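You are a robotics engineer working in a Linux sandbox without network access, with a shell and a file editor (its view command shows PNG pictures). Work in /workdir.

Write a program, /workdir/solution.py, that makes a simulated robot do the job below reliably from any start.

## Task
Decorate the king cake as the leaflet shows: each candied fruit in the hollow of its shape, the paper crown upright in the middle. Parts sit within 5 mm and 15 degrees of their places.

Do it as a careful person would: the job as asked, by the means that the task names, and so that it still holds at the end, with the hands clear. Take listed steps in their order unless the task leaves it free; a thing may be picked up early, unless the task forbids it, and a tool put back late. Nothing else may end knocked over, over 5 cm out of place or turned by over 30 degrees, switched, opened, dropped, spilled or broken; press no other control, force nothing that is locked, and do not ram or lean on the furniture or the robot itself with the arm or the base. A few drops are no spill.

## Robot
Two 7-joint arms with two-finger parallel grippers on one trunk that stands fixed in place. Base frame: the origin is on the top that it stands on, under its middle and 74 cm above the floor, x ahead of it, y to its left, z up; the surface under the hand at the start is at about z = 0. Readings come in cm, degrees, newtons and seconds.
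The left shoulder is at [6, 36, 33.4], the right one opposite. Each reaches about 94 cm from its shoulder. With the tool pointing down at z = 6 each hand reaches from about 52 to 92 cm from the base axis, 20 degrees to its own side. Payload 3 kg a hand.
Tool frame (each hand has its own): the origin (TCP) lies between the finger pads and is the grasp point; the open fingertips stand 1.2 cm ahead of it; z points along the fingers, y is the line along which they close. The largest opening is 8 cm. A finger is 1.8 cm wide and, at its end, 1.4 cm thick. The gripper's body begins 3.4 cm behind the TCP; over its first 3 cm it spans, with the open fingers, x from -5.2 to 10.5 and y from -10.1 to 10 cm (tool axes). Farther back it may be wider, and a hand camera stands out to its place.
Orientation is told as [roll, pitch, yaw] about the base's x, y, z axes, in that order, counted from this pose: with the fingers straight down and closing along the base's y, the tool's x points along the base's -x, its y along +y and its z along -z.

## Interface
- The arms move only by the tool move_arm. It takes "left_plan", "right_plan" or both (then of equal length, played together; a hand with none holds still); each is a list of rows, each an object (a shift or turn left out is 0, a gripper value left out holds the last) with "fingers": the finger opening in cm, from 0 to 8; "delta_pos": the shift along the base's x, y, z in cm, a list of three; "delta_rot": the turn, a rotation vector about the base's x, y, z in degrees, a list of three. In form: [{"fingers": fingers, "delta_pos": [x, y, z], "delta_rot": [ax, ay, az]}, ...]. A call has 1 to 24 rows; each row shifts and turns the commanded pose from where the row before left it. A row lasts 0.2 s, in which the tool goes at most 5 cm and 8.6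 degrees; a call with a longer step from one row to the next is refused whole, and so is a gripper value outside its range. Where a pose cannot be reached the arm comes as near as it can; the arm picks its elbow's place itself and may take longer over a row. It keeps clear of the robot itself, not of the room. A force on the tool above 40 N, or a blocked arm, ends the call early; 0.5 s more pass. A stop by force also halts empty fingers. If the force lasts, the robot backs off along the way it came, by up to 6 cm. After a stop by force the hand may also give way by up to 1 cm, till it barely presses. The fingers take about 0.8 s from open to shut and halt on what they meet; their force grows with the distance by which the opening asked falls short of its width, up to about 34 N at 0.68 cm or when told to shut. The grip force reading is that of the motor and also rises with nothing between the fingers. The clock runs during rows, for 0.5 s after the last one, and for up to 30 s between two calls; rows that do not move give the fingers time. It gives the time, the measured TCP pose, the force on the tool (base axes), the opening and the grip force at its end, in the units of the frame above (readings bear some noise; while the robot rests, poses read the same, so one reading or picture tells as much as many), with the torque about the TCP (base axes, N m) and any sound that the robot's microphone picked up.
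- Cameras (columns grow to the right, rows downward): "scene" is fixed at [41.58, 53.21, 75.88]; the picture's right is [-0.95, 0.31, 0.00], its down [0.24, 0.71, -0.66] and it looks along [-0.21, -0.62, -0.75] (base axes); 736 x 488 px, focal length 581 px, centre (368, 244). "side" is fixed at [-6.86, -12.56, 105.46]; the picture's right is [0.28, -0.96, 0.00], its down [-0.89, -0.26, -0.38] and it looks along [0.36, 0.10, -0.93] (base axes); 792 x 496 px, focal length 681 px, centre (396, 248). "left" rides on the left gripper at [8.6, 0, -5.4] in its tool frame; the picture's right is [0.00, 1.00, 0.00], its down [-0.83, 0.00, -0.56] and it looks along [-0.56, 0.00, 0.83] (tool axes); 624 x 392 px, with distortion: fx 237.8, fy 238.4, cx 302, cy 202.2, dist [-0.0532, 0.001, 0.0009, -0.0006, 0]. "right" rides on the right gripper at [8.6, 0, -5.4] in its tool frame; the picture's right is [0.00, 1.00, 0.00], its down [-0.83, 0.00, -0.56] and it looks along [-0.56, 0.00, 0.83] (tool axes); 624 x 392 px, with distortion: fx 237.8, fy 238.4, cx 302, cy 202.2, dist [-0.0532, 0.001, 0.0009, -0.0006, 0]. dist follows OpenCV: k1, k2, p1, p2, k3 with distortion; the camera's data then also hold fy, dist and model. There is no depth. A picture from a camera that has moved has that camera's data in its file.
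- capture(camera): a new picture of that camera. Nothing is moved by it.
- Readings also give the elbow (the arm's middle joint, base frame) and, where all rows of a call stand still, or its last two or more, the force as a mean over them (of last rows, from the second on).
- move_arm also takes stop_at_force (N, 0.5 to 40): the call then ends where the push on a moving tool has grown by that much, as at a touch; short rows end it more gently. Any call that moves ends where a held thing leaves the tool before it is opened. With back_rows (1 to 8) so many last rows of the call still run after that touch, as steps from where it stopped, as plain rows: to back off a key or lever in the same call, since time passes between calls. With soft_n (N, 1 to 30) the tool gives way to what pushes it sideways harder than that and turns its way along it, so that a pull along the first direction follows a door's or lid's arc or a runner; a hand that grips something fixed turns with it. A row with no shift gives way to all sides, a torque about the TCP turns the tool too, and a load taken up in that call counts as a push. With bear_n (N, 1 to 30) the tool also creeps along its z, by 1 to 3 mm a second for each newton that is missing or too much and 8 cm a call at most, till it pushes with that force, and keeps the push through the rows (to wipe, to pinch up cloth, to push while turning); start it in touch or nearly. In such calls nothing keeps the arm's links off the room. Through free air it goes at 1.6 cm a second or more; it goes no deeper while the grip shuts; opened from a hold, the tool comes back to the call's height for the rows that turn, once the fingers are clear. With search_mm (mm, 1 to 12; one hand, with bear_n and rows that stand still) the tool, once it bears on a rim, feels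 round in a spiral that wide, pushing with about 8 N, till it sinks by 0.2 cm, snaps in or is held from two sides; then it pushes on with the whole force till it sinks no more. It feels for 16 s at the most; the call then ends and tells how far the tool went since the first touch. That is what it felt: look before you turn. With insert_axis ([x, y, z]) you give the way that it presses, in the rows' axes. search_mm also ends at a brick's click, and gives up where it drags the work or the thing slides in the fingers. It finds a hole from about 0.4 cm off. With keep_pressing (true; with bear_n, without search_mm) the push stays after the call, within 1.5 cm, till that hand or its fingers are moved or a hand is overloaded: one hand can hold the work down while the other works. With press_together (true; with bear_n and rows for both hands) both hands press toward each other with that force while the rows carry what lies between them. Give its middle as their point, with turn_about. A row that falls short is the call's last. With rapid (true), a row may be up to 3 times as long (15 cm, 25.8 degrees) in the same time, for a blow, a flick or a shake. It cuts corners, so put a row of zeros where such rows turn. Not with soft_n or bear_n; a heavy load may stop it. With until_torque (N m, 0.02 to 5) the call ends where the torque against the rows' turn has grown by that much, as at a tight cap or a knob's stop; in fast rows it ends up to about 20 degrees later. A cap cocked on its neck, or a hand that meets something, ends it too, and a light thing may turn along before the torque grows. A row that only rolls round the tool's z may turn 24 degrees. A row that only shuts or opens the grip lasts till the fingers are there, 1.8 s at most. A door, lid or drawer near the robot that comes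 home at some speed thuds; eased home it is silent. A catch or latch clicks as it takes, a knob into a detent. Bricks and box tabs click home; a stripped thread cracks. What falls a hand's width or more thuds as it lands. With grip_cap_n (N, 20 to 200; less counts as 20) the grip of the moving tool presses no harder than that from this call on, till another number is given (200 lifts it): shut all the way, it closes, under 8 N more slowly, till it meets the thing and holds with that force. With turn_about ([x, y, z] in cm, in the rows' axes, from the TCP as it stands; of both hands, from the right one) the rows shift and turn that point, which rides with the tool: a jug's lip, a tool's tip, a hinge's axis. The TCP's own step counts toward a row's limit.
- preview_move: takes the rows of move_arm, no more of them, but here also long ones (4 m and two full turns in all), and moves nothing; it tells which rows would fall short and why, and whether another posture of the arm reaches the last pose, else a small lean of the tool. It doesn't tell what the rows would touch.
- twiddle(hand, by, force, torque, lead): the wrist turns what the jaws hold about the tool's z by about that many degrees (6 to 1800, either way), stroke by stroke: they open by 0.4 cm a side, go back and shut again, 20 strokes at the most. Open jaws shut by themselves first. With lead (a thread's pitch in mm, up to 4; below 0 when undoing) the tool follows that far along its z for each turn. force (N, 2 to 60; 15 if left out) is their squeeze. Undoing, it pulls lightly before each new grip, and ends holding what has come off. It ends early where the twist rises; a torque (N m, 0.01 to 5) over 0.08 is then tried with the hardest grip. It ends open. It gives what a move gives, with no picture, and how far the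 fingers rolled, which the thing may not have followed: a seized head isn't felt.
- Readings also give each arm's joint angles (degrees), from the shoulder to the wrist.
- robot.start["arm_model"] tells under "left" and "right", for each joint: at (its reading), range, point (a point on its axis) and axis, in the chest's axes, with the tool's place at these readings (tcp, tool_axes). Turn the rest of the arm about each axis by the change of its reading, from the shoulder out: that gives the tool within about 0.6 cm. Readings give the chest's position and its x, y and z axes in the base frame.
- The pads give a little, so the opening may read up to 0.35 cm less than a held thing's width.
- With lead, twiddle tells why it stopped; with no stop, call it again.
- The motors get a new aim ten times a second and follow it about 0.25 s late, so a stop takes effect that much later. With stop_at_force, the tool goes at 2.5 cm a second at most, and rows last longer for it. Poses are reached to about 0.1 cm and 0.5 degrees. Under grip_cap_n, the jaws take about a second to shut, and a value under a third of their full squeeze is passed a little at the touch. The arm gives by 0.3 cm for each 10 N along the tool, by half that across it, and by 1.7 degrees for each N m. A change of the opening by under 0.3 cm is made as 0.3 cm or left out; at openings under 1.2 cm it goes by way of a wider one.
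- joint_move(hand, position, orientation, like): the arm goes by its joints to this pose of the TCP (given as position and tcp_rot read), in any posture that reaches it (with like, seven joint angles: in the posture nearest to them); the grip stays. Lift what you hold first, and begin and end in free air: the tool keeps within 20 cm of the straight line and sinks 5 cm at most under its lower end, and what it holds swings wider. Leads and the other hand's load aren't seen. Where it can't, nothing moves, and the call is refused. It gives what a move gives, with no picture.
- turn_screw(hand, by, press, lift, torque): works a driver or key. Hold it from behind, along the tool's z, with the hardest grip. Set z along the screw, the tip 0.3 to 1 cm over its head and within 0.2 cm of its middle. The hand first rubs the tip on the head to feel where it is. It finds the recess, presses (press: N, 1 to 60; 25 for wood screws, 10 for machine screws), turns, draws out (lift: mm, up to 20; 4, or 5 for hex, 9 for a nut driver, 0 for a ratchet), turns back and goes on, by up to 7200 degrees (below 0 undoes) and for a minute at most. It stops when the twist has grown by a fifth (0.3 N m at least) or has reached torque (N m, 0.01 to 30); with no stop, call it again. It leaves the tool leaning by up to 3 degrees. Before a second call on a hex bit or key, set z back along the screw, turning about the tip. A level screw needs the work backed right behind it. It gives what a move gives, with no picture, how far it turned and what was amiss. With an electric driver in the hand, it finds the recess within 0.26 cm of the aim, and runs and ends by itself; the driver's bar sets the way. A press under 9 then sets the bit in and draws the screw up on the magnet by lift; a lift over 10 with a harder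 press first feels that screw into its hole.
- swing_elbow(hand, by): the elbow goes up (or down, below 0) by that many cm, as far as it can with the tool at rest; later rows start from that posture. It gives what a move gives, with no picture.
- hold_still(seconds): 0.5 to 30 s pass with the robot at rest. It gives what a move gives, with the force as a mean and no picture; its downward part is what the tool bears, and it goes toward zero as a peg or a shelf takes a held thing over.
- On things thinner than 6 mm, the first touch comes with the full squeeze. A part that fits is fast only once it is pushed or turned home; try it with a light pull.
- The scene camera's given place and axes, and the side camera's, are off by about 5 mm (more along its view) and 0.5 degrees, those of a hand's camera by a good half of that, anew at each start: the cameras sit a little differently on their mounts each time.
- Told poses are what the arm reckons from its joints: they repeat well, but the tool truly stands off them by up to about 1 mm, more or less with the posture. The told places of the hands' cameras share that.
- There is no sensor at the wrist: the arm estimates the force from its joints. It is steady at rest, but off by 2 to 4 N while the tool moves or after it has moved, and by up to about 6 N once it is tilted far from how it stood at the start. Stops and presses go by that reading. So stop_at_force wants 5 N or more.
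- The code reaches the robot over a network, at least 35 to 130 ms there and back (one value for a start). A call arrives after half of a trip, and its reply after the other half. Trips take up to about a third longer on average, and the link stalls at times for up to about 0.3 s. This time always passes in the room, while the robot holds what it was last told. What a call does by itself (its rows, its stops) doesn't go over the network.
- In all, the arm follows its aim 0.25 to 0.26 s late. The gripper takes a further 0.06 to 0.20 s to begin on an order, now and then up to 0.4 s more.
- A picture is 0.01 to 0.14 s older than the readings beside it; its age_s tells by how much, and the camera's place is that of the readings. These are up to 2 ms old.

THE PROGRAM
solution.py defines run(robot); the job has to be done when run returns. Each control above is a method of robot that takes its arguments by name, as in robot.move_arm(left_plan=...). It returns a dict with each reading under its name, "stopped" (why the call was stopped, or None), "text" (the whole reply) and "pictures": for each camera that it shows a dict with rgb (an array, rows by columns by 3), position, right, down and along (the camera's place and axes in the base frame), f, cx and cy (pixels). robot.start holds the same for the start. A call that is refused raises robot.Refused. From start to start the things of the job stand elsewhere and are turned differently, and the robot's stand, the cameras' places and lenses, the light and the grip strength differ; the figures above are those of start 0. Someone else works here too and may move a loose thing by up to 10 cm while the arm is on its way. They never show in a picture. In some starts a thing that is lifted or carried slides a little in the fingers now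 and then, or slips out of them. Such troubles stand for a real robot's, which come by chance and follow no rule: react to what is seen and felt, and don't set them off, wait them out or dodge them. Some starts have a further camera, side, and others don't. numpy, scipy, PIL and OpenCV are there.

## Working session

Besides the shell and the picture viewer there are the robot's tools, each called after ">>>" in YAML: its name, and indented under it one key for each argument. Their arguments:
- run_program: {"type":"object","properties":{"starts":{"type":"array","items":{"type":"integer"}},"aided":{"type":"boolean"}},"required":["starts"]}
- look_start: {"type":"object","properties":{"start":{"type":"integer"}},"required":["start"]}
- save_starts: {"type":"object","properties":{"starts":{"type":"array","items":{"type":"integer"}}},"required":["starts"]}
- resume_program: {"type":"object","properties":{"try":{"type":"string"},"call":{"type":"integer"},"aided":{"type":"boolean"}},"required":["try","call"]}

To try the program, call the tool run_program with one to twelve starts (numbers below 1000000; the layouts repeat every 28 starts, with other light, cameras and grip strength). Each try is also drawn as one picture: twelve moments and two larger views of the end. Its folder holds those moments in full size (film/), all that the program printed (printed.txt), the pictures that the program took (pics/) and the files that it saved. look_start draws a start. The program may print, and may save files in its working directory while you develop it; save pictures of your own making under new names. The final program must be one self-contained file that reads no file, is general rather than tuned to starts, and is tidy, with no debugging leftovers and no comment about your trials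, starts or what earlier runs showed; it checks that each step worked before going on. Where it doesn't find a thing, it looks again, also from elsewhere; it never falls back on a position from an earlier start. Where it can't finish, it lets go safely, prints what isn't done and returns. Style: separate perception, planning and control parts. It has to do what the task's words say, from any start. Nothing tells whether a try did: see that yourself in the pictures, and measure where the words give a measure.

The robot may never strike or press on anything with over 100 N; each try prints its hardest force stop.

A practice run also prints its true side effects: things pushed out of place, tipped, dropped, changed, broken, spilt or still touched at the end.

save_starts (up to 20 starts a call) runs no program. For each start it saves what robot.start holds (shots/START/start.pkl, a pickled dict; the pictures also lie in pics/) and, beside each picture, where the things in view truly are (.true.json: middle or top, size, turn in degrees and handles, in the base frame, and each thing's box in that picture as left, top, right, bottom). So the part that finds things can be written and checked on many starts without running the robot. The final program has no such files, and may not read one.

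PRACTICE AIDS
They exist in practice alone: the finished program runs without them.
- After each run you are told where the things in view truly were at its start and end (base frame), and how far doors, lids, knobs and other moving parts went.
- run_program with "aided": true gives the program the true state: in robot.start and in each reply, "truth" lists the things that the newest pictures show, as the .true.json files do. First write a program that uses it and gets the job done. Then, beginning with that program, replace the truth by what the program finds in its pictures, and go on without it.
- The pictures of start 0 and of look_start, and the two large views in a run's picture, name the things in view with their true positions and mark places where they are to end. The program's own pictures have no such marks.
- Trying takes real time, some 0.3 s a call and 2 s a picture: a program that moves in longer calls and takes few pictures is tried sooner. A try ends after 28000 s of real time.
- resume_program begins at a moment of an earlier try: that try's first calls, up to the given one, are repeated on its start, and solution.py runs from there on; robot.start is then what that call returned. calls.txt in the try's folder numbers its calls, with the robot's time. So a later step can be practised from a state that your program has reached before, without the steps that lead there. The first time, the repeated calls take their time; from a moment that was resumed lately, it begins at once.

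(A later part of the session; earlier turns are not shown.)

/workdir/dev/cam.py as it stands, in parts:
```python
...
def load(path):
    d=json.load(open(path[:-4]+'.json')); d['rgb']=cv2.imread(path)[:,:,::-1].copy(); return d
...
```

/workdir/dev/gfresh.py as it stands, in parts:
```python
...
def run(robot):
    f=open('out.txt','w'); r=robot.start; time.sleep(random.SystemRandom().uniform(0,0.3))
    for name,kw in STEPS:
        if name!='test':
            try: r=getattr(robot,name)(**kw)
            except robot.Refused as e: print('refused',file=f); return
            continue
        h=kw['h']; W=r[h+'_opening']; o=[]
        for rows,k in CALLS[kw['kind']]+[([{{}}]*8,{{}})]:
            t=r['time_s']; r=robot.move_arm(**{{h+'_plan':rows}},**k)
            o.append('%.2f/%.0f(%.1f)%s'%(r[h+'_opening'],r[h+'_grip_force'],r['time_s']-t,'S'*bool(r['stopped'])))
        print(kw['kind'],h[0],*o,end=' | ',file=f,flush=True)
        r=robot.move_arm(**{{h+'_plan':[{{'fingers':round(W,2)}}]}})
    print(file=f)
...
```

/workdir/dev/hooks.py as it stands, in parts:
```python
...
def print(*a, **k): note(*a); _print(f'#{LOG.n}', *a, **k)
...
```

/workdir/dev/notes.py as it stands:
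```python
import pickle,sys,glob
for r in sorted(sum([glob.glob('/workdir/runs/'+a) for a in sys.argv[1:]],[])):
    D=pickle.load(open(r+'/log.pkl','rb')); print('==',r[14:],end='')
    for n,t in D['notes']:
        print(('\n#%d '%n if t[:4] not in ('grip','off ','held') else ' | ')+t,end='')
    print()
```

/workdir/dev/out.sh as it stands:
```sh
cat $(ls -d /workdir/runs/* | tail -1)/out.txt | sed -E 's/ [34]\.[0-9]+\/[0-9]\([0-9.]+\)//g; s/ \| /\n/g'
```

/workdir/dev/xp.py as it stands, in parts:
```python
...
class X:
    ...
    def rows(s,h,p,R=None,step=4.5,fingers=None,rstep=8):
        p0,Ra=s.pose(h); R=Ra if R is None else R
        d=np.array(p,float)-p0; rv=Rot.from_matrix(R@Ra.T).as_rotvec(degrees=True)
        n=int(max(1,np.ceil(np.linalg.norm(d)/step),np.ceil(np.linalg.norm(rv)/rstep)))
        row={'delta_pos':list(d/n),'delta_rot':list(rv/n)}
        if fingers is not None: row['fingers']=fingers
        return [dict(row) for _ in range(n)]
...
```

```bash
cd /workdir && for r in 024 025 026 027 028 033 041 042 043 045; do echo "== $r"; cut -c1-110 runs/${r}_*/out.txt | head -12; done; grep -l -E "rapid|soft_n|bear_n" runs/*/solution.py
```

```text
== 024
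2.66 3.71 2.31/3(1.1)S 2.64/0(1.0) 2.64/0(1.1) 2.64/0(1.1)
2.66 4.62 2.64/0(1.0) 2.64/0(1.0) 2.64/0(1.1) 2.64/0(1.0)
2.66 4.52 2.64/0(1.1) 2.64/0(1.1) 2.64/0(1.0) 2.64/0(1.1)
2.66 3.83 2.64/0(1.0) 2.64/0(1.1) 2.64/0(1.0) 2.64/0(1.1)
2.66 4.13 2.64/0(1.0) 2.64/0(1.0) 2.64/0(1.1) 2.64/0(1.0)
2.66 4.13 2.64/0(1.0) 2.64/0(1.0) 2.64/0(1.1) 2.64/0(1.0)
2.66 4.33 2.64/0(1.0) 2.64/0(1.1) 2.64/0(1.0) 2.64/0(1.1)
2.66 4.52 2.64/0(1.2) 2.64/0(1.0) 2.64/0(1.1) 2.64/0(1.0)
2.6 3.64 2.64/0(0.9) 2.64/0(1.1) 2.64/0(1.0) 2.64/0(1.1)
2.6 3.54 2.64/0(0.9) 2.64/0(1.1) 2.64/0(1.0) 2.64/0(1.1)
2.6 4.62 2.64/0(1.0) 2.64/0(1.0) 2.64/0(1.1) 2.64/0(1.1)
2.6 4.03 2.64/0(1.0) 2.64/0(1.0) 2.64/0(1.1) 2.64/0(1.0)
== 025
2.42 3.71 2.57/9 2.57/9 2.57/9 | 2.42 4.56 2.53/10 2.53/10 2.53/10 | 2.42 4.52 2.57/9 2.57/9 2.57/8 | 2.42 3.8
2.42 4.15 2.52/10 2.52/10 2.52/10 | 2.42 4.11 2.52/10 2.52/10 2.52/10 | 2.42 4.32 2.53/10 2.52/10 2.52/10 | 2.
2.42 3.64 2.53/8 2.53/8 2.53/8 | 2.42 3.54 2.53/8 2.53/9 2.53/8 | 2.42 4.62 2.53/8 2.53/9 2.53/8 | 2.42 4.03 2
2.42 4.52 2.52/10 2.53/9 2.53/8 | 2.42 3.54 2.53/8 2.53/8 2.53/8 | 2.42 4.05 2.53/8 2.53/8 2.53/9 | 2.42 4.44 
2.42 3.83 2.52/10 2.52/10 2.52/9 | 2.42 4.73 2.53/9 2.53/9 2.53/8 | 2.42 4.62 2.53/8 2.53/8 2.53/9 | 2.42 3.54
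2.42 3.54 2.52/10 2.52/10 2.52/9 | 2.42 4.22 2.53/9 2.53/9 2.53/9 | 2.42 4.73 2.48/14 2.53/9 2.53/9 | 2.42 4.0
2.42 3.76 2.52/10 2.53/8 2.53/8 | 2.42 4.03 2.55/7 2.55/7 2.55/7 | 2.42 3.55 2.52/8 2.52/9 2.52/8 | 2.42 3.83 
2.42 4.11 2.52/8 2.52/9 2.52/9 | 2.42 4.11 2.48/15 2.19/27 2.40/0 | 
== 026
2.31 2.43/8 2.43/8 2.43/8 | 2.31 2.45/8 2.43/8 2.43/9 | 2.31 2.43/8 2.43/9 2.43/9 | 2.31 2.41/10 2.41/9 2.41/9
2.31 2.40/14 2.43/8 2.43/8 | 2.31 2.41/9 2.41/9 2.41/10 | 2.31 2.43/8 2.43/9 2.43/9 | 2.31 2.43/8 2.43/8 2.43/
2.31 2.41/10 2.41/10 2.41/10 | 2.31 2.43/8 2.43/8 2.43/9
== 027
1.7 1.84/11 1.84/11 | 1.7 1.84/12 1.84/11 | 1.7 1.85/10 1.85/8 | 1.7 1.85/12 1.84/12 | 1.7 1.85/9 1.85/8
1.7 1.84/12 1.84/12 | 1.7 1.85/9 1.85/9 | 1.7 1.85/10 1.85/10 | 1.7 1.85/9 1.85/9 | 1.7 1.85/9 1.85/9
1.7 1.85/10 1.85/10 | 1.7 1.85/11 1.85/11 | 1.7 1.85/10 1.85/10 | 1.7 1.85/10 1.85/10 | 1.7 1.85/11 1.85/10
1.64 1.84/12 1.84/12 | 1.64 1.84/14 1.84/14 | 1.64 1.84/12 1.84/11 | 1.64 1.80/14 1.80/15 | 1.64 1.80/14 1.80/
1.64 1.84/12 1.84/12 | 1.64 1.84/12 1.84/12 | 1.64 1.80/15 1.80/15 | 1.64 1.84/12 1.84/12 | 1.64 1.84/12 1.84/
1.64 1.84/12 1.84/12 | 1.64 1.82/15 1.82/15 | 1.64 1.82/15 1.82/14 | 1.64 1.82/15 1.82/15 | 1.64 1.84/12 1.84/
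1.58 1.80/19 1.80/19 | 1.58 1.80/15 1.82/15 | 1.58 1.80/16 1.80/15 | 1.58 1.80/15 1.80/15 | 1.58 1.80/18 1.80/
1.58 1.80/19 1.80/18 | 1.58 1.80/18 1.80/19 | 1.58 1.80/18 1.80/18 | 1.58 1.80/18 1.80/18 | 1.58 1.80/18 1.80/
== 028
1.8 1.96/9 1.96/8 | 1.8 1.94/10 1.94/10 | 1.8 1.94/9 1.94/9 | 1.8 1.94/10 1.94/10 | 1.8 1.94/9 1.94/8
1.8 1.94/8 1.96/9 | 1.8 1.96/8 1.96/8 | 1.8 1.94/9 1.94/8 | 1.8 1.94/8 1.94/8 | 1.8 1.94/9 1.94/8
1.8 1.94/9 1.94/9 | 1.8 1.94/8 1.94/8 | 1.8 1.94/9 1.94/9 | 1.8 1.94/8 1.94/8 | 1.8 1.94/8 1.94/8
1.74 1.89/11 1.89/11 | 1.74 1.87/13 1.89/11 | 1.74 1.89/11 1.89/12 | 1.74 1.89/13 1.89/11 | 1.74 1.90/10 1.90/
1.74 1.90/9 1.90/9 | 1.74 1.90/10 1.90/9 | 1.74 1.90/9 1.90/8 | 1.74 1.90/9 1.90/9 | 1.74 1.90/9 1.90/9
1.74 1.89/11 1.87/10 | 1.74 1.90/9 1.90/8 | 1.74 1.89/10 1.89/9 | 1.74 1.89/10 1.89/10 | 1.74 1.87/11 1.87/10
1.68 1.85/12 1.85/12 | 1.68 1.84/12 1.84/12 | 1.68 1.84/12 1.84/12 | 1.68 1.84/12 1.84/11 | 1.68 1.84/12 1.84/
1.68 1.85/11 1.85/11 | 1.68 1.84/12 1.85/11 | 1.68 1.84/12 1.84/12 | 1.68 1.84/11 1.84/12 | 1.68 1.84/9 1.84/1
== 033
A5.32 latched 3 of 40 [((5.19, 3), 1), ((5.19, 4), 3), ((5.22, 5), 2), ((5.34, 3), 1), ((5.37, 3), 1), ((5.37,
A5.2 latched 8 of 40 [((5.19, 0), 25), ((5.22, 2), 1), ((5.22, 3), 6)] [((5.16, 4.3, 1.2, True), (5.16, 3.7, 1
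A5.1 latched 0 of 40 [((5.13, 0), 40)] []
A5.0 latched 1 of 30 [((4.86, 3), 1), ((4.86, 4), 2), ((4.98, 1), 1), ((4.98, 2), 1), ((5.01, 1), 2), ((5.04, 
soft latched 0 of 40 [((5.34, 0), 40)] []
stop latched 0 of 40 [((5.34, 0), 40)] []
A5.4 latched 0 of 30 [((5.46, 0), 30)] []
== 041
2.0 2.00/0(1.9) 2.00/0(1.1) 2.00/0(1.1)
2.0 2.00/0(1.2) 2.00/0(1.1) 2.00/0(1.1)
2.0 2.00/0(1.2) 2.00/0(1.1) 2.00/0(1.1)
2.0 2.00/0(1.2) 2.00/0(1.1) 2.00/0(1.1)
1.95 2.00/0(1.2) 2.00/0(1.1) 2.00/0(1.1)
1.95 2.00/0(1.0) 2.00/0(1.1) 2.00/0(1.1)
1.95 2.00/0(1.2) 2.00/0(1.2) 2.00/0(1.0)
1.95 2.00/0(1.0) 2.00/0(1.1) 2.00/0(1.1)
1.9 1.89/0(1.2) 1.89/1(1.1) 1.89/0(1.1)
1.9 1.89/0(1.2) 1.89/0(1.1) 1.89/0(1.1)
1.9 1.89/0(1.2) 1.89/0(1.1) 1.89/0(1.1)
1.9 1.89/0(1.0) 1.89/0(1.1) 1.89/0(1.1)
== 042
plain 1.42 hard 0 bump 0 of 14 | soft o 1.44 F 0.0 dt 1.0 | 
soft  1.42 hard 0 bump 0 of 14 | soft o 1.44 F 0.1 dt 1.0 | 
stop  1.42 hard 0 bump 0 of 14 | soft o 1.44 F 0.1 dt 1.0 | 
plain 1.39 hard 7 bump 0 of 14 | soft o 1.44 F 2.7 dt 1.0 | 1.41/32(1.0)>1.37/32 1.37/33(1.0)>1.37/32 1.37/32(
soft  1.39 hard 7 bump 0 of 14 | soft o 1.44 F 2.6 dt 1.0 | 1.37/32(1.6)>1.37/32 1.37/32(1.0)>1.37/32 1.37/32(
stop  1.39 hard 7 bump 0 of 14 | soft o 1.44 F 2.6 dt 1.0 | 1.37/32(1.0)>1.37/32 1.37/32(1.0)>1.37/32 1.37/32(
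plain 1.36 hard 3 bump 0 of 14 | soft o 1.44 F 3.4 dt 1.0 | 1.41/14(1.0)>1.37/35 1.37/36(2.0)>1.37/35 1.37/35(
soft  1.36 hard 0 bump 0 of 14 | soft o 1.44 F 3.4 dt 1.0 | 
stop  1.36 hard 0 bump 0 of 14 | soft o 1.44 F 3.6 dt 1.0 | 
plain 1.33 hard 0 bump 5 of 14 | soft o 1.41 F 7.5 dt 1.7 | 
soft  1.33 hard 0 bump 4 of 14 | soft o 1.41 F 7.2 dt 1.7 | 
stop  1.33 hard 0 bump 7 of 14 | soft o 1.41 F 7.1 dt 1.5 | 
== 043
plain    1.39 .H.H.H.H o 1.44 F 3.2 dt 1.0
2call .5 1.39 .H.H.H.H o 1.44 F 2.6 dt 1.0
2call.33 1.39 .H.H.H.H o 1.44 F 2.5 dt 1.3
2call .2 1.39 ........ o 1.55 F 0.0 dt 0.8
2rows .5 1.39 ..H.H..H o 1.44 F 3.1 dt 1.2
ramp .3  1.39 ..H..H.H o 1.44 F 3.0 dt 1.7
shaky    1.39 ..H..H.. o 1.44 F 3.1 dt 1.6
shakyrmp 1.39 .H.H.... o 1.55 F 0.2 dt 3.2
plain    1.36 ........ o 1.44 F 3.7 dt 1.0
2call .5 1.36 ........ o 1.44 F 3.5 dt 1.0
2call.33 1.36 ........ o 1.44 F 3.5 dt 1.3
2call .2 1.36 ........ o 1.52 F 0.0 dt 0.8
== 045
capture ['stopped', 'text', 'taken'] taken
preview ['stopped', 'text', 'every row is in reach', 'pictures'] every row is in reach
time_s: 264.1
left_position: [47.32, 51.04, 36.0]
left_tcp_rot: [0.3, 0.0, -70.2]
left_ft_force: [-0.1, 0.2, -0.5]
left_moment: [-0.09, -0.05, 0.12]
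left_opening: 4.22
left_grip_force: 0.1
left_joint angles: [-19.2, -20.1, -0.8, 135.8, -0.3, 64.0, -90.0]
left_elbow: [3.0, 35.1, 65.9]
right_position: [41.19, -30.62, 2.11]
runs/011_start0/solution.py
runs/012_start0/solution.py
runs/033_start87/solution.py
runs/042_start213/solution.py
```

```bash
cd /workdir && cat > solution.py <<'E'
import random
def run(robot):
    h='right'; f=open('out.txt','w'); R=random.Random(2)
    def go(w): r=robot.move_arm(right_plan=[{'fingers':round(w,2)}]); return r[h+'_opening'],r[h+'_grip_force']
    for d in (0.14,0.16,0.17,0.18,0.19,0.2,0.22,0.25,0.28):
        o=[]
        for k in range(8):
            go(4.1); a=go(R.uniform(3.3,3.7))[0]; b=go(a-d)[0]; o.append('%.2f'%(a-b))
        print(d,*o,file=f,flush=True)
    for near in (3.05,3.0,2.95,2.9,2.85,2.8):
        o=[]
        for k in range(6):
            go(4.1); a=go(near)[0]; b,F=go(a-0.2); r=robot.hold_still(seconds=0.5); o.append('%.2f>%.2f/%.1f>%.1f'%(a,b,F,r[h+'_grip_force']))
        print(near,*o,file=f,flush=True)
    go(4.1)
E
```

```text
(no output)
```

>>> resume_program:
  try: "049_start233"
  call: 155

```text
start 233: the program ran to its end; ended at 621 s after 361 calls; force stops 0; side effects: none; picture: runs/059_start233/film.png
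truly, at the start (base frame, cm): candied orange middle [28.4, -7.9, 1.2], turned 9.0 degrees; candied cherry middle [26.7, -71.6, 1.4], turned 3.0 degrees; candied pumpkin strip middle [33.3, -15.1, 1.1], turned 1.0 degrees; candied fig middle [35.8, -62.1, 1.8], turned -7.0 degrees; candied orange middle [32.2, -70.0, 1.2], turned 38.0 degrees; candied cherry middle [39.5, -9.3, 1.4], turned 12.0 degrees; candied pumpkin strip middle [24.5, -65.2, 1.1], turned 41.0 degrees; candied fig middle [27.1, -14.2, 1.8], turned -23.0 degrees; candied orange middle [38.7, -16.0, 1.2], turned -23.0 degrees; candied cherry middle [34.0, -8.8, 1.4], turned -9.0 degrees; candied pumpkin strip middle [37.8, -68.3, 1.1], turned -5.0 degrees; candied fig middle [30.3, -63.5, 1.8], turned 34.0 degrees; paper crown middle [14.9, -84.7, 2.0], turned 12.0 degrees; cinnamon shaker middle [34.7, 15.5, 4.1], turned -90.0 degrees; fruit dish middle [31.0, -66.8, 0.6], turned -73.0 degrees; fruit dish middle [33.5, -11.9, 0.6], turned -98.0 degrees
truly, at the end (base frame, cm): candied orange middle [25.5, -38.0, 5.6], turned -1.0 degrees; candied cherry middle [26.7, -71.6, 1.4], turned 3.0 degrees; candied pumpkin strip middle [29.6, -45.1, 5.6], turned 60.0 degrees; candied fig middle [35.8, -62.0, 1.8], turned -4.0 degrees; candied orange middle [37.9, -45.2, 5.6], turned 113.0 degrees; candied cherry middle [39.5, -9.3, 1.4], turned 12.0 degrees; candied pumpkin strip middle [29.6, -30.9, 5.6], turned 121.0 degrees; candied fig middle [27.1, -14.2, 1.8], turned -23.0 degrees; candied orange middle [37.8, -30.9, 5.6], turned 59.0 degrees; candied cherry middle [34.0, -8.8, 1.4], turned -9.0 degrees; candied pumpkin strip middle [41.9, -38.0, 5.6], turned 1.0 degrees; candied fig middle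 [30.3, -63.5, 1.8], turned 34.0 degrees; paper crown middle [14.9, -84.7, 2.0], turned 12.0 degrees; fruit dish middle [31.0, -66.8, 0.6], turned -73.0 degrees; king cake middle [33.7, -38.0, 2.8], turned -90.0 degrees; leaflet middle [57.1, 39.0, 13.3], turned -90.0 degrees
```

```bash
cd /workdir && cat $(ls -d runs/* | tail -1)/out.txt
```

```text
0.14 0.00 0.00 0.00 0.00 0.00 0.00 0.00 0.00
0.16 0.00 0.00 0.00 0.00 0.00 0.00 0.00 0.00
0.17 0.00 0.00 0.00 0.00 0.00 0.00 0.00 0.00
0.18 0.00 0.29 0.29 0.29 0.00 0.29 0.00 0.29
0.19 0.29 0.29 0.29 0.00 0.29 0.29 0.29 0.29
0.2 0.29 0.29 0.32 0.29 0.29 0.32 0.29 0.29
0.22 0.29 0.29 0.29 0.29 0.29 0.29 0.32 0.29
0.25 0.29 0.29 0.29 0.29 0.29 0.29 0.32 0.32
0.28 0.29 0.32 0.29 0.32 0.29 0.32 0.29 0.29
3.05 3.02>2.75/1.1>1.6 3.04>2.78/0.2>1.3 3.07>2.78/0.9>0.9 3.10>2.81/0.8>0.9 2.99>2.73/1.8>1.4 3.04>2.78/1.4>1.1
3.0 2.96>2.73/1.9>2.5 3.02>2.75/1.3>0.8 2.96>2.70/2.6>2.5 3.02>2.75/1.5>1.5 3.04>2.78/1.2>1.3 2.96>2.73/2.6>2.0
2.95 2.93>2.70/2.6>2.5 2.99>2.73/1.5>1.3 2.93>2.70/2.7>2.4 2.99>2.73/1.0>1.6 2.93>2.70/2.3>3.3 2.90>2.67/3.5>3.6
2.9 2.87>2.67/4.1>3.4 2.87>2.67/3.3>3.6 2.87>2.67/3.6>4.0 2.87>2.67/4.1>4.2 2.87>2.67/4.4>4.4 2.87>2.67/3.7>3.8
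2.85 2.87>2.67/4.1>4.4 2.87>2.67/4.4>4.5 2.87>2.67/4.1>4.5 2.87>2.67/4.1>4.1 2.87>2.67/4.9>3.6 2.87>2.67/4.4>4.2
2.8 2.78>2.61/6.3>6.4 2.81>2.64/4.7>5.1 2.84>2.64/4.5>4.5 2.84>2.64/4.8>4.1 2.78>2.61/6.1>5.6 2.81>2.64/5.0>5.4
```

```bash
cd /workdir && cat > dev/grips3.py <<'E'
import pickle,glob,collections,sys,numpy as np
from scipy.spatial.transform import Rotation as Ro
A=[]
for r in sorted(glob.glob('/workdir/runs/0[3-9]*')):
    try: D=pickle.load(open(r+'/log.pkl','rb')); L=D['log']
    except Exception: continue
    last=None; rows=collections.defaultdict(list)
    for e in L:
        if 'refused' in e or 'stack' not in e or 'read' not in e: continue
        if e['name']=='move_arm' and 'grip_gently' in e['stack'] and 'nudge' not in e['stack'] and last:
            h='left' if 'left_plan' in e['kw'] else 'right'; a=e['kw'][h+'_plan'][-1].get('fingers'); R=e['read']
            if a and a<last[h+'_opening'] and a<2.6:
                k='strip' if a<1.3 else 'fig' if a>2 else 'cherry' if len(rows['fig']) else 'orange'
                M=Ro.from_euler('xyz',R[h+'_tcp_rot'],degrees=True).as_matrix()
                rows[k].append((h[0],a,R[h+'_opening'],R[h+'_grip_force'],np.degrees(np.arccos(M[2,2]))))
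        last=e['read']
    if rows['strip'] and rows['fig']:
        ks=[x[3]/(x[2]-x[1]) for x in rows['strip']+rows['orange'] if 0.1<x[2]-x[1]<0.6]
        A.append((r[14:],np.median(ks),rows))
pickle.dump(A,open('/tmp/A.pkl','wb'))
print('k',np.round(sorted({a[0].split('_')[1]:a[1] for a in A}.values())))
for kind in('fig','cherry','orange','strip'):
    X=np.array([(k,*x[1:]) for _,k,rows in A for x in rows[kind] if x[3]>3 and x[2]-x[1]<0.36 and k<52])
    print(kind,len(X))
    for lo,hi in((3,6),(6,8),(8,10),(10,12),(12,15)):
        m=(X[:,3]>lo)&(X[:,3]<=hi)
        if m.sum()>2: print('  F',lo,hi,m.sum(),np.percentile(X[m,2],[0,5,50,95,100]).round(2),'lean>25:',np.median(X[m&(X[:,4]>25),2]) if (m&(X[:,4]>25)).any() else '')
for lo,hi in((40,46),(46,52),(52,58),(58,66),(66,99)):
    for kind in('fig','cherry','orange'):
        X=np.array([x[2]-x[1] for _,k,rows in A for x in rows[kind] if lo<k<=hi and (kind!='fig' or x[1]==2.3)])
        if len(X): print(lo,hi,kind,len(X),np.sort(X)[:6].round(2),end=';')
    print()
E
python3 dev/grips3.py
```

```text
k [25. 26. 26. 27. 28. 29. 31. 32. 33. 33. 35. 35. 36. 40. 40. 41. 42. 42.
 42. 43. 44. 45. 46. 47. 48. 48. 49. 50. 51. 51. 55. 55. 57. 62. 63. 64.
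 67. 67. 72. 72. 77.]
fig 116
  F 6 8 34 [2.58 2.59 2.61 2.64 2.64] lean>25: 2.61
  F 8 10 46 [2.48 2.55 2.58 2.61 2.64] lean>25: 2.59
  F 10 12 26 [2.5  2.5  2.55 2.58 2.59] lean>25: 2.55
  F 12 15 10 [2.51 2.52 2.54 2.55 2.55] lean>25: 2.54
cherry 122
  F 3 6 5 [1.95 1.96 1.98 1.98 1.98] lean>25: 
  F 6 8 56 [1.86 1.89 1.95 1.98 2.  ] lean>25: 1.95
  F 8 10 42 [1.86 1.89 1.92 1.95 1.98] lean>25: 1.92
  F 10 12 17 [1.9  1.9  1.91 1.93 1.93] lean>25: 1.91
orange 101
  F 3 6 5 [1.8  1.82 1.91 1.92 1.92] lean>25: 1.89
  F 6 8 42 [1.86 1.87 1.89 1.92 1.92] lean>25: 1.89
  F 8 10 40 [1.84 1.85 1.86 1.89 1.89] lean>25: 1.86
  F 10 12 12 [1.84 1.84 1.86 1.87 1.88] lean>25: 1.86
strip 106
  F 3 6 29 [1.42 1.43 1.43 1.44 1.45] lean>25: 1.43
  F 6 8 42 [1.41 1.41 1.43 1.44 1.44] lean>25: 1.43
  F 8 10 24 [1.4  1.4  1.42 1.43 1.44] lean>25: 1.4249999999999998
  F 10 12 10 [1.4  1.4  1.42 1.46 1.47] lean>25: 1.43
40 46 fig 15 [0.21 0.21 0.23 0.24 0.25 0.25];40 46 cherry 32 [0.18 0.18 0.19 0.19 0.19 0.2 ];40 46 orange 25 [0.14 0.18 0.19 0.19 0.19 0.2 ];
46 52 fig 9 [0.18 0.2  0.2  0.23 0.23 0.23];46 52 cherry 24 [0.17 0.18 0.18 0.18 0.18 0.18];46 52 orange 24 [0.18 0.18 0.18 0.19 0.19 0.19];
52 58 cherry 11 [0.16 0.16 0.17 0.18 0.18 0.18];52 58 orange 8 [0.16 0.16 0.16 0.18 0.18 0.18];
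58 66 fig 3 [0.13 0.16 0.19];58 66 cherry 9 [0.12 0.17 0.17 0.17 0.18 0.19];58 66 orange 9 [0.17 0.17 0.17 0.19 0.19 0.19];
66 99 fig 14 [-0.42 -0.3   0.02  0.11  0.14  0.15];66 99 cherry 35 [-0.39  0.    0.03  0.06  0.12  0.12];66 99 orange 33 [-0.09  0.14  0.14  0.14  0.15  0.15];
```

```bash
cd /workdir && python3 - <<'E'
s=open('dev/gfresh.py').read()
s=s.replace("""            t=r['time_s']; r=robot""","""            rel=rows[0].get('fingers',0)<0; was=r[h+'_opening']
            if rel: rows=[{{'fingers':round(was+rows[0]['fingers'],2)}}]
            t=r['time_s']; r=robot""")
s=s.replace("""            o.append('%.2f/%.0f(%.1f)%s'%(r[h+'_opening'],r[h+'_grip_force'],r['time_s']-t,'S'*bool(r['stopped'])))""","""            if rel: o.append('%.2f:%+.0f/%.1f%s%s'%(was,100*(r[h+'_opening']-rows[0]['fingers']),r[h+'_grip_force'],'*'*(r['time_s']-t>1.55),'S'*bool(r['stopped'])))""")
open('dev/gfresh2.py','w').write(s)
E
python3 dev/gfresh2.py 049_start233 155 282 'sum([[F(4.1),F(w),F(-0.2)] for w in [2.88]*8+[2.8]*4],[])' 'sum([[F(3.4),F(w),F(-0.2)] for w in (2.4,2.36,2.32,2.32,2.28,2.28,2.28,2.24,2.24,2.24,2.2,2.2)],[])' >/dev/null
```

```text
(no output)
```

>>> resume_program:
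  try: "049_start233"
  call: 155

```text
start 233: the program ran to its end; ended at 610 s after 291 calls; force stops 0; side effects: none; picture: runs/060_start233/film.png
truly, at the start (base frame, cm): candied orange middle [28.4, -7.9, 1.2], turned 9.0 degrees; candied cherry middle [26.7, -71.6, 1.4], turned 3.0 degrees; candied pumpkin strip middle [33.3, -15.1, 1.1], turned 1.0 degrees; candied fig middle [35.8, -62.1, 1.8], turned -7.0 degrees; candied orange middle [32.2, -70.0, 1.2], turned 38.0 degrees; candied cherry middle [39.5, -9.3, 1.4], turned 12.0 degrees; candied pumpkin strip middle [24.5, -65.2, 1.1], turned 41.0 degrees; candied fig middle [27.1, -14.2, 1.8], turned -23.0 degrees; candied orange middle [38.7, -16.0, 1.2], turned -23.0 degrees; candied cherry middle [34.0, -8.8, 1.4], turned -9.0 degrees; candied pumpkin strip middle [37.8, -68.3, 1.1], turned -5.0 degrees; candied fig middle [30.3, -63.5, 1.8], turned 34.0 degrees; paper crown middle [14.9, -84.7, 2.0], turned 12.0 degrees; cinnamon shaker middle [34.7, 15.5, 4.1], turned -90.0 degrees; fruit dish middle [31.0, -66.8, 0.6], turned -73.0 degrees; fruit dish middle [33.5, -11.9, 0.6], turned -98.0 degrees
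truly, at the end (base frame, cm): candied orange middle [25.5, -38.0, 5.6], turned -1.0 degrees; candied cherry middle [26.7, -71.5, 1.4], turned 3.0 degrees; candied pumpkin strip middle [29.6, -45.1, 5.6], turned 60.0 degrees; candied fig middle [35.9, -62.1, 1.8], turned -3.0 degrees; candied orange middle [37.9, -45.2, 5.6], turned 113.0 degrees; candied cherry middle [39.5, -9.3, 1.4], turned 11.0 degrees; candied pumpkin strip middle [29.6, -30.9, 5.6], turned 121.0 degrees; candied fig middle [27.1, -14.2, 1.8], turned -23.0 degrees; candied orange middle [37.8, -30.9, 5.6], turned 59.0 degrees; candied cherry middle [33.9, -8.8, 1.4], turned -9.0 degrees; candied pumpkin strip middle [41.9, -38.0, 5.6], turned 1.0 degrees; candied fig middle [30.3, -63.5, 1.8], turned 34.0 degrees; paper crown middle [14.9, -84.7, 2.0], turned 12.0 degrees; fruit dish middle [33.5, -11.9, 0.6], turned -98.0 degrees; cinnamon shaker middle [34.7, 15.5, 4.1], turned -90.0 degrees; king cake middle [33.7, -38.0, 2.8], turned -90.0 degrees
```

```bash
cd /workdir && bash dev/out.sh; grep -n "bite\|opening\|span" src/c_planning.py
```

```text
fig r 2.90:+0/3.7 2.90:-3/3.7 2.87:+0/3.7S 2.87:+0/4.0S 2.87:+0/4.7 2.87:+0/4.2 2.87:+0/3.9S 2.87:+0/3.8 2.78:+3/6.1 2.81:+3/5.1 2.84:+0/4.6S 2.84:+0/4.6S
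fig r 2.84:+3/4.9 2.87:+0/4.4S 2.87:+0/4.7S 2.87:+0/4.3S 2.87:+0/4.4S 2.87:+0/4.2S 2.87:+0/4.1S 2.87:+0/4.6S 2.81:+3/5.8 2.84:+3/4.9 2.78:+6/6.7 2.84:+3/5.5
fig r 2.87:+0/4.7S 2.87:+0/4.9S 2.87:+0/4.2S 2.87:+0/4.1S 2.87:+0/4.1S 2.87:+0/4.4S 2.87:+0/4.6S 2.87:+0/4.3S 2.81:+3/6.1 2.84:+0/5.4S 2.78:+3/6.8 2.81:+3/4.8
cherry r 2.44:-9/0.9 2.35:-6/1.9 2.29:-3/2.7 2.38:-6/1.0 2.32:-6/2.9 2.26:-3/2.9 2.23:+0/3.9S 2.23:+0/4.0 2.23:+0/3.6 2.23:+0/4.0 2.23:+0/3.9 2.23:+0/3.9
cherry r 2.41:-6/1.0 2.35:-6/2.5 2.29:-3/2.9 2.35:-6/1.6 2.29:-3/3.4 2.26:+0/3.5 2.26:-3/3.7 2.23:+0/3.9S 2.23:+0/4.4S 2.23:+0/4.4S 2.23:+0/4.3S 2.23:+0/3.8S
cherry l 2.41:-6/0.7 2.35:-6/2.0 2.29:-3/2.6 2.35:-6/1.8 2.29:-3/2.4 2.26:-3/3.5 2.23:+0/4.1S 2.23:+0/4.0 2.23:+0/4.3S 2.23:+0/4.6S 2.23:+0/4.6 2.23:+0/4.1S

129:def hand_points(opening, load=None):
131:    inner = opening / 2
260:    def span(self, kind):
315:    opening: float
352:def release_opening(kind, span):
353:    return span + (0.3 if kind is CROWN else 0.6)
488:            span = group[0].span(kind)
489:            opening = release_opening(kind, span) if placing else span + dodge.slack
490:            points, cost = hand_points(opening), np.full(len(position), dodge.cost)
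503:                                target.rot.T @ rot[i], opening, posture, cost[i] + extra)
524:        return self.hand_gaps(solids, way, np.tile(rot, (4, 1, 1)), hand_points(reach.opening)).min()
618:        return (self.route(hand, posture, pick.posture, rest, hand_points(pick.opening))
619:                and self.route(hand, pick.posture, transfer.place.posture, rest, hand_points(pick.opening, load)))
```

```bash
cd /workdir && python3 dev/notes.py 049_start232 049_start242 | grep -v "^#[0-9]* \(orange\|cherry\|fig\) " ; sed -n 235,375p src/c_planning.py
```

```text
== 049_start232
#32 cake [33.76  1.95] 0.3 dishes 2 leaflet 1 edges [ 39.24 -59.95  51.05] parts 13 ['left', 'right']
#89 pumpki l+10 c2 [ 27.92 -20.92] | grip 1.41 10.7N | off [-0.07  0.06  0.  ] 2
#106 pumpki l-20 c3 [33.02 27.02] | grip 1.43 7.8N | held [-0.77  0.   -0.92] | off [ 0.03 -0.05  0.  ] 0
#124 pumpki r+0 c1 [ 39.8  -27.47] | grip 1.43 8.8N | off [-0.09  0.03  0.  ] 2
#256 paper  r-10 c8 [ 36.6  -43.29] | grip 5.4 3.0N | off [ 0.03 -0.1  -0.  ] 0
#277 The cake is decorated.
#277 pics 108 cpu 47 sim 382.6
== 049_start242
#35 cake [28.71  6.97] 0.0 dishes 2 leaflet 1 edges [ 39.29 -59.97  52.03] parts 11 ['left', 'right']
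#90 pumpki l+30 c8 [27.39 27.14]
#98 Trying again: the pumpkin strip is not where it was.
#98 pumpki l+0 c2 [ 26.9  -14.44] | grip 1.42 6.7N | off [-0.04  0.    0.  ] 0
#116 pumpki r-10 c3 [ 37.02 -23.45] | grip 1.43 6.4N | off [0.03 0.03 0.  ] 2
#136 pumpki l+0E c44 [34.13 24.44] | grip 3.91 16.1N | held [-0.13  0.   -0.17]
#159 Trying again: the left hand did not get there: stopped in row 2 (left hand): the force on the tool changed by as much as was asked; the commanded pose now lies on the row's line, as far along as the tool got. | held [0.1  0.   0.14]
#166 Trying again: the left hand did not get there: stopped in row 2 (left hand): the force on the tool changed by as much as was asked; the commanded pose now lies on the row's line, as far along as the tool got. | off [ 0.03 -0.16  0.  ] 8
#211 cherry>spot l+30 c5 [27.16 33.51] | grip 1.92 9.7N | off [-0.09  0.05  0.  ] 0
#303 paper >spot r+50 c8 [ 24.   -39.66]
#309 Trying again: there is no room for the fingers at the paper crown.
#310 paper  r+30 c14 [ 29.16 -41.36]
#314 Trying again: the paper crown is not where it was.
#314 paper >spot r+50 c8 [ 24.15 -39.64] | grip 5.33 1.5N | off [0. 0. 0.] 0
#332 paper  l+30 c11 [28.71 31.97] | grip 5.33 8.2N | off [-0.07  0.04  0.  ] 0
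#358 examined pumpkin strip True 0.29 0.21
#359 The cake is decorated.
#359 pics 136 cpu 101 sim 515.3
def rim_solids(scene):
    """The dishes' rims and the cake."""
    solids, long, short = [], DISH_SIZE[0] / 2, DISH_SIZE[1] / 2
    for dish, side in itertools.product(scene.dishes, (-1, 1)):
        solids.append(block(dish, (side * (long - 0.5), 0, 0), (0.4, short, DISH_RIM - 0.1), 0.25, 0.4))
        solids.append(block(dish, (0, side * (short - 0.5), 0), (long, 0.4, DISH_RIM - 0.1), 0.25, 0.4))
    if scene.cake:
        section = np.array([CAKE_HALF_WIDTH + 0.05 - CAKE_ROUNDING, 0, CAKE_TOP + 0.1 - CAKE_ROUNDING])
        solids.append(Solid(np.append(scene.cake.xy, 0), section, CAKE_ROUNDING, ring=HOLLOW_RING, roomy=0.3))
    return solids


def base_solids(arm):
    x, y, top = arm.shoulder
    return [post((x, y, 0), (x, y, 7), ARM_FOOT_RADIUS, 1.5), post((x, y, 10), (x, y, top), 7.0, 1.5),
            Solid(np.array([x - 7, y, 3]), np.array([8.5, 9.0, 4.0]), 1.0, roomy=1.5)]


@dataclass(frozen=True)
class Hold:
    """How a hand holds a part: across it or by its ends, the tool leaning about the closing line."""
    hand: str
    lean_degrees: float
    by_ends: bool = False

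    def span(self, kind):
        return kind.length - 0.1 if self.by_ends else kind.width

    def cost(self):
        return (abs(self.lean_degrees) / 14) ** 1.5 + 5.0 * self.by_ends

    def tool_in_part(self, kind, dodge):
        """The TCP and the tool's orientation in the part's frame."""
        lean, bank, skew = np.radians([self.lean_degrees, dodge.bank_degrees, dodge.skew_degrees])
        rot = turn_y(lean) @ TOOL_DOWN
        pad = rot @ [-1.1 * np.sin(lean), 0, FINGERTIP]
        low_corner = rot @ [-FINGER_HALF_WIDTH * np.sign(lean), 0, FINGERTIP]
        level = kind.grip_level - 0.25 * abs(np.sin(lean)) + 1.3 * abs(np.sin(bank))
        about = turn_z(np.pi / 2 * self.by_ends + skew)
        tcp = turn_x(bank) @ [-pad[0], 0, -low_corner[2]] + level * UP
        return about @ tcp, about @ turn_x(bank) @ rot

    def load(self, part, pose):
        """The part in the tool frame once the fingers have centred it and squared it up."""
        position, rot = pose
        upright = rot.T @ part.rot if part.kind is CROWN else self.tool_in_part(part.kind, Dodge())[1].T
        middle = rot.T @ (part.middle - position) * [1, 0, 1]
        return Part(part.kind, middle - upright[:, 2] * part.kind.height / 2, upright)


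@dataclass(frozen=True)
class Dodge:
    """A small departure from the plain way to take a part, for where room is short."""
    cost: float = 0.0
    slack: float = 1.3      # how much wider than the part the fingers come down
    bank_degrees: float = 0.0
    skew_degrees: float = 0.0


PLAIN = (Dodge(),)
SNUG = (Dodge(1.5, 0.7),)
BANKED = (Dodge(2.0, 1.3, 7), Dodge(2.0, 1.3, -7))
SKEWED = (Dodge(2.5, 1.4, 0, 18), Dodge(2.5, 1.4, 0, -18),
          *(Dodge(4.5, 1.4, bank, skew) for bank in (7, -7) for skew in (18, -18)))
CROOKED = (Dodge(5.0, 1.7, 0, 35), Dodge(5.0, 1.7, 0, -35), Dodge(8.0, 2.1, 0, 50), Dodge(8.0, 2.1, 0, -50))


def dodges_for(kind, is_final):
    """The dodges that a kind bears. On the way to its seat, none may leave the part askew in the fingers."""
    if kind.is_round:
        return SNUG if kind is CROWN and is_final else SNUG + BANKED
    return SNUG + BANKED + SKEWED + (CROOKED if kind is ORANGE and not is_final else ())


@dataclass
class Reach:
    """A pose of the tool in the frame of a part or a seat, and the posture that hovers over it."""
    hold: Hold
    tcp: np.ndarray
    tool: np.ndarray
    opening: float
    posture: np.ndarray
    cost: float

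    def pose(self, target):
        return target.foot + target.rot @ self.tcp, target.rot @ self.tool

    def release_pose(self, load, seat):
        """The pose that puts a held part over the seat's middle, and no deeper than the seat."""
        position, rot = self.pose(seat)
        miss = seat.middle - (position + rot @ load.middle)
        return position + [miss[0], miss[1], max(miss[2], 0)], rot


@dataclass
class Transfer:
    part: Part
    seat: Part
    pick: Reach
    place: Reach
    onward: float = 0.0     # the cost of the transfer that this one prepares

    @property
    def cost(self):
        return self.pick.hold.cost() + self.pick.cost + self.place.cost

    @property
    def hardest(self):
        return max(self.cost, self.onward)


def hover_over(position, kind):
    """The point over the given TCP position from which it is approached."""
    level = HOVER + (2.2 if kind is CROWN else 0.0)
    return position + np.maximum(level - position[..., 2:], 3.5) * UP


def release_opening(kind, span):
    return span + (0.3 if kind is CROWN else 0.6)


def gap_cost(gap):
    return np.where(gap > 0, 3 * np.clip(1 - gap / 1.5, 0, None) ** 2, np.inf)


class Planner:
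    """Finds holds, postures and routes that keep clear of everything in the scene."""

    def __init__(self, start, scene):
        self.scene = scene
        self.arms = {hand: Arm(start, hand) for hand in HANDS}
        self.mounts = {hand: camera_mount(start, hand) for hand in HANDS}
        self.rest = {}
        self.working_hands = list(HANDS)
        self.shunned = {hand: np.zeros((0, 7)) for hand in HANDS}

    # ---- clearance -------------------------------------------------------------------

    def obstacles(self, without=None):
        parts = [part_solid(part) for part in self.scene.parts if part is not without]
        bases = [solid for arm in self.arms.values() for solid in base_solids(arm)]
```

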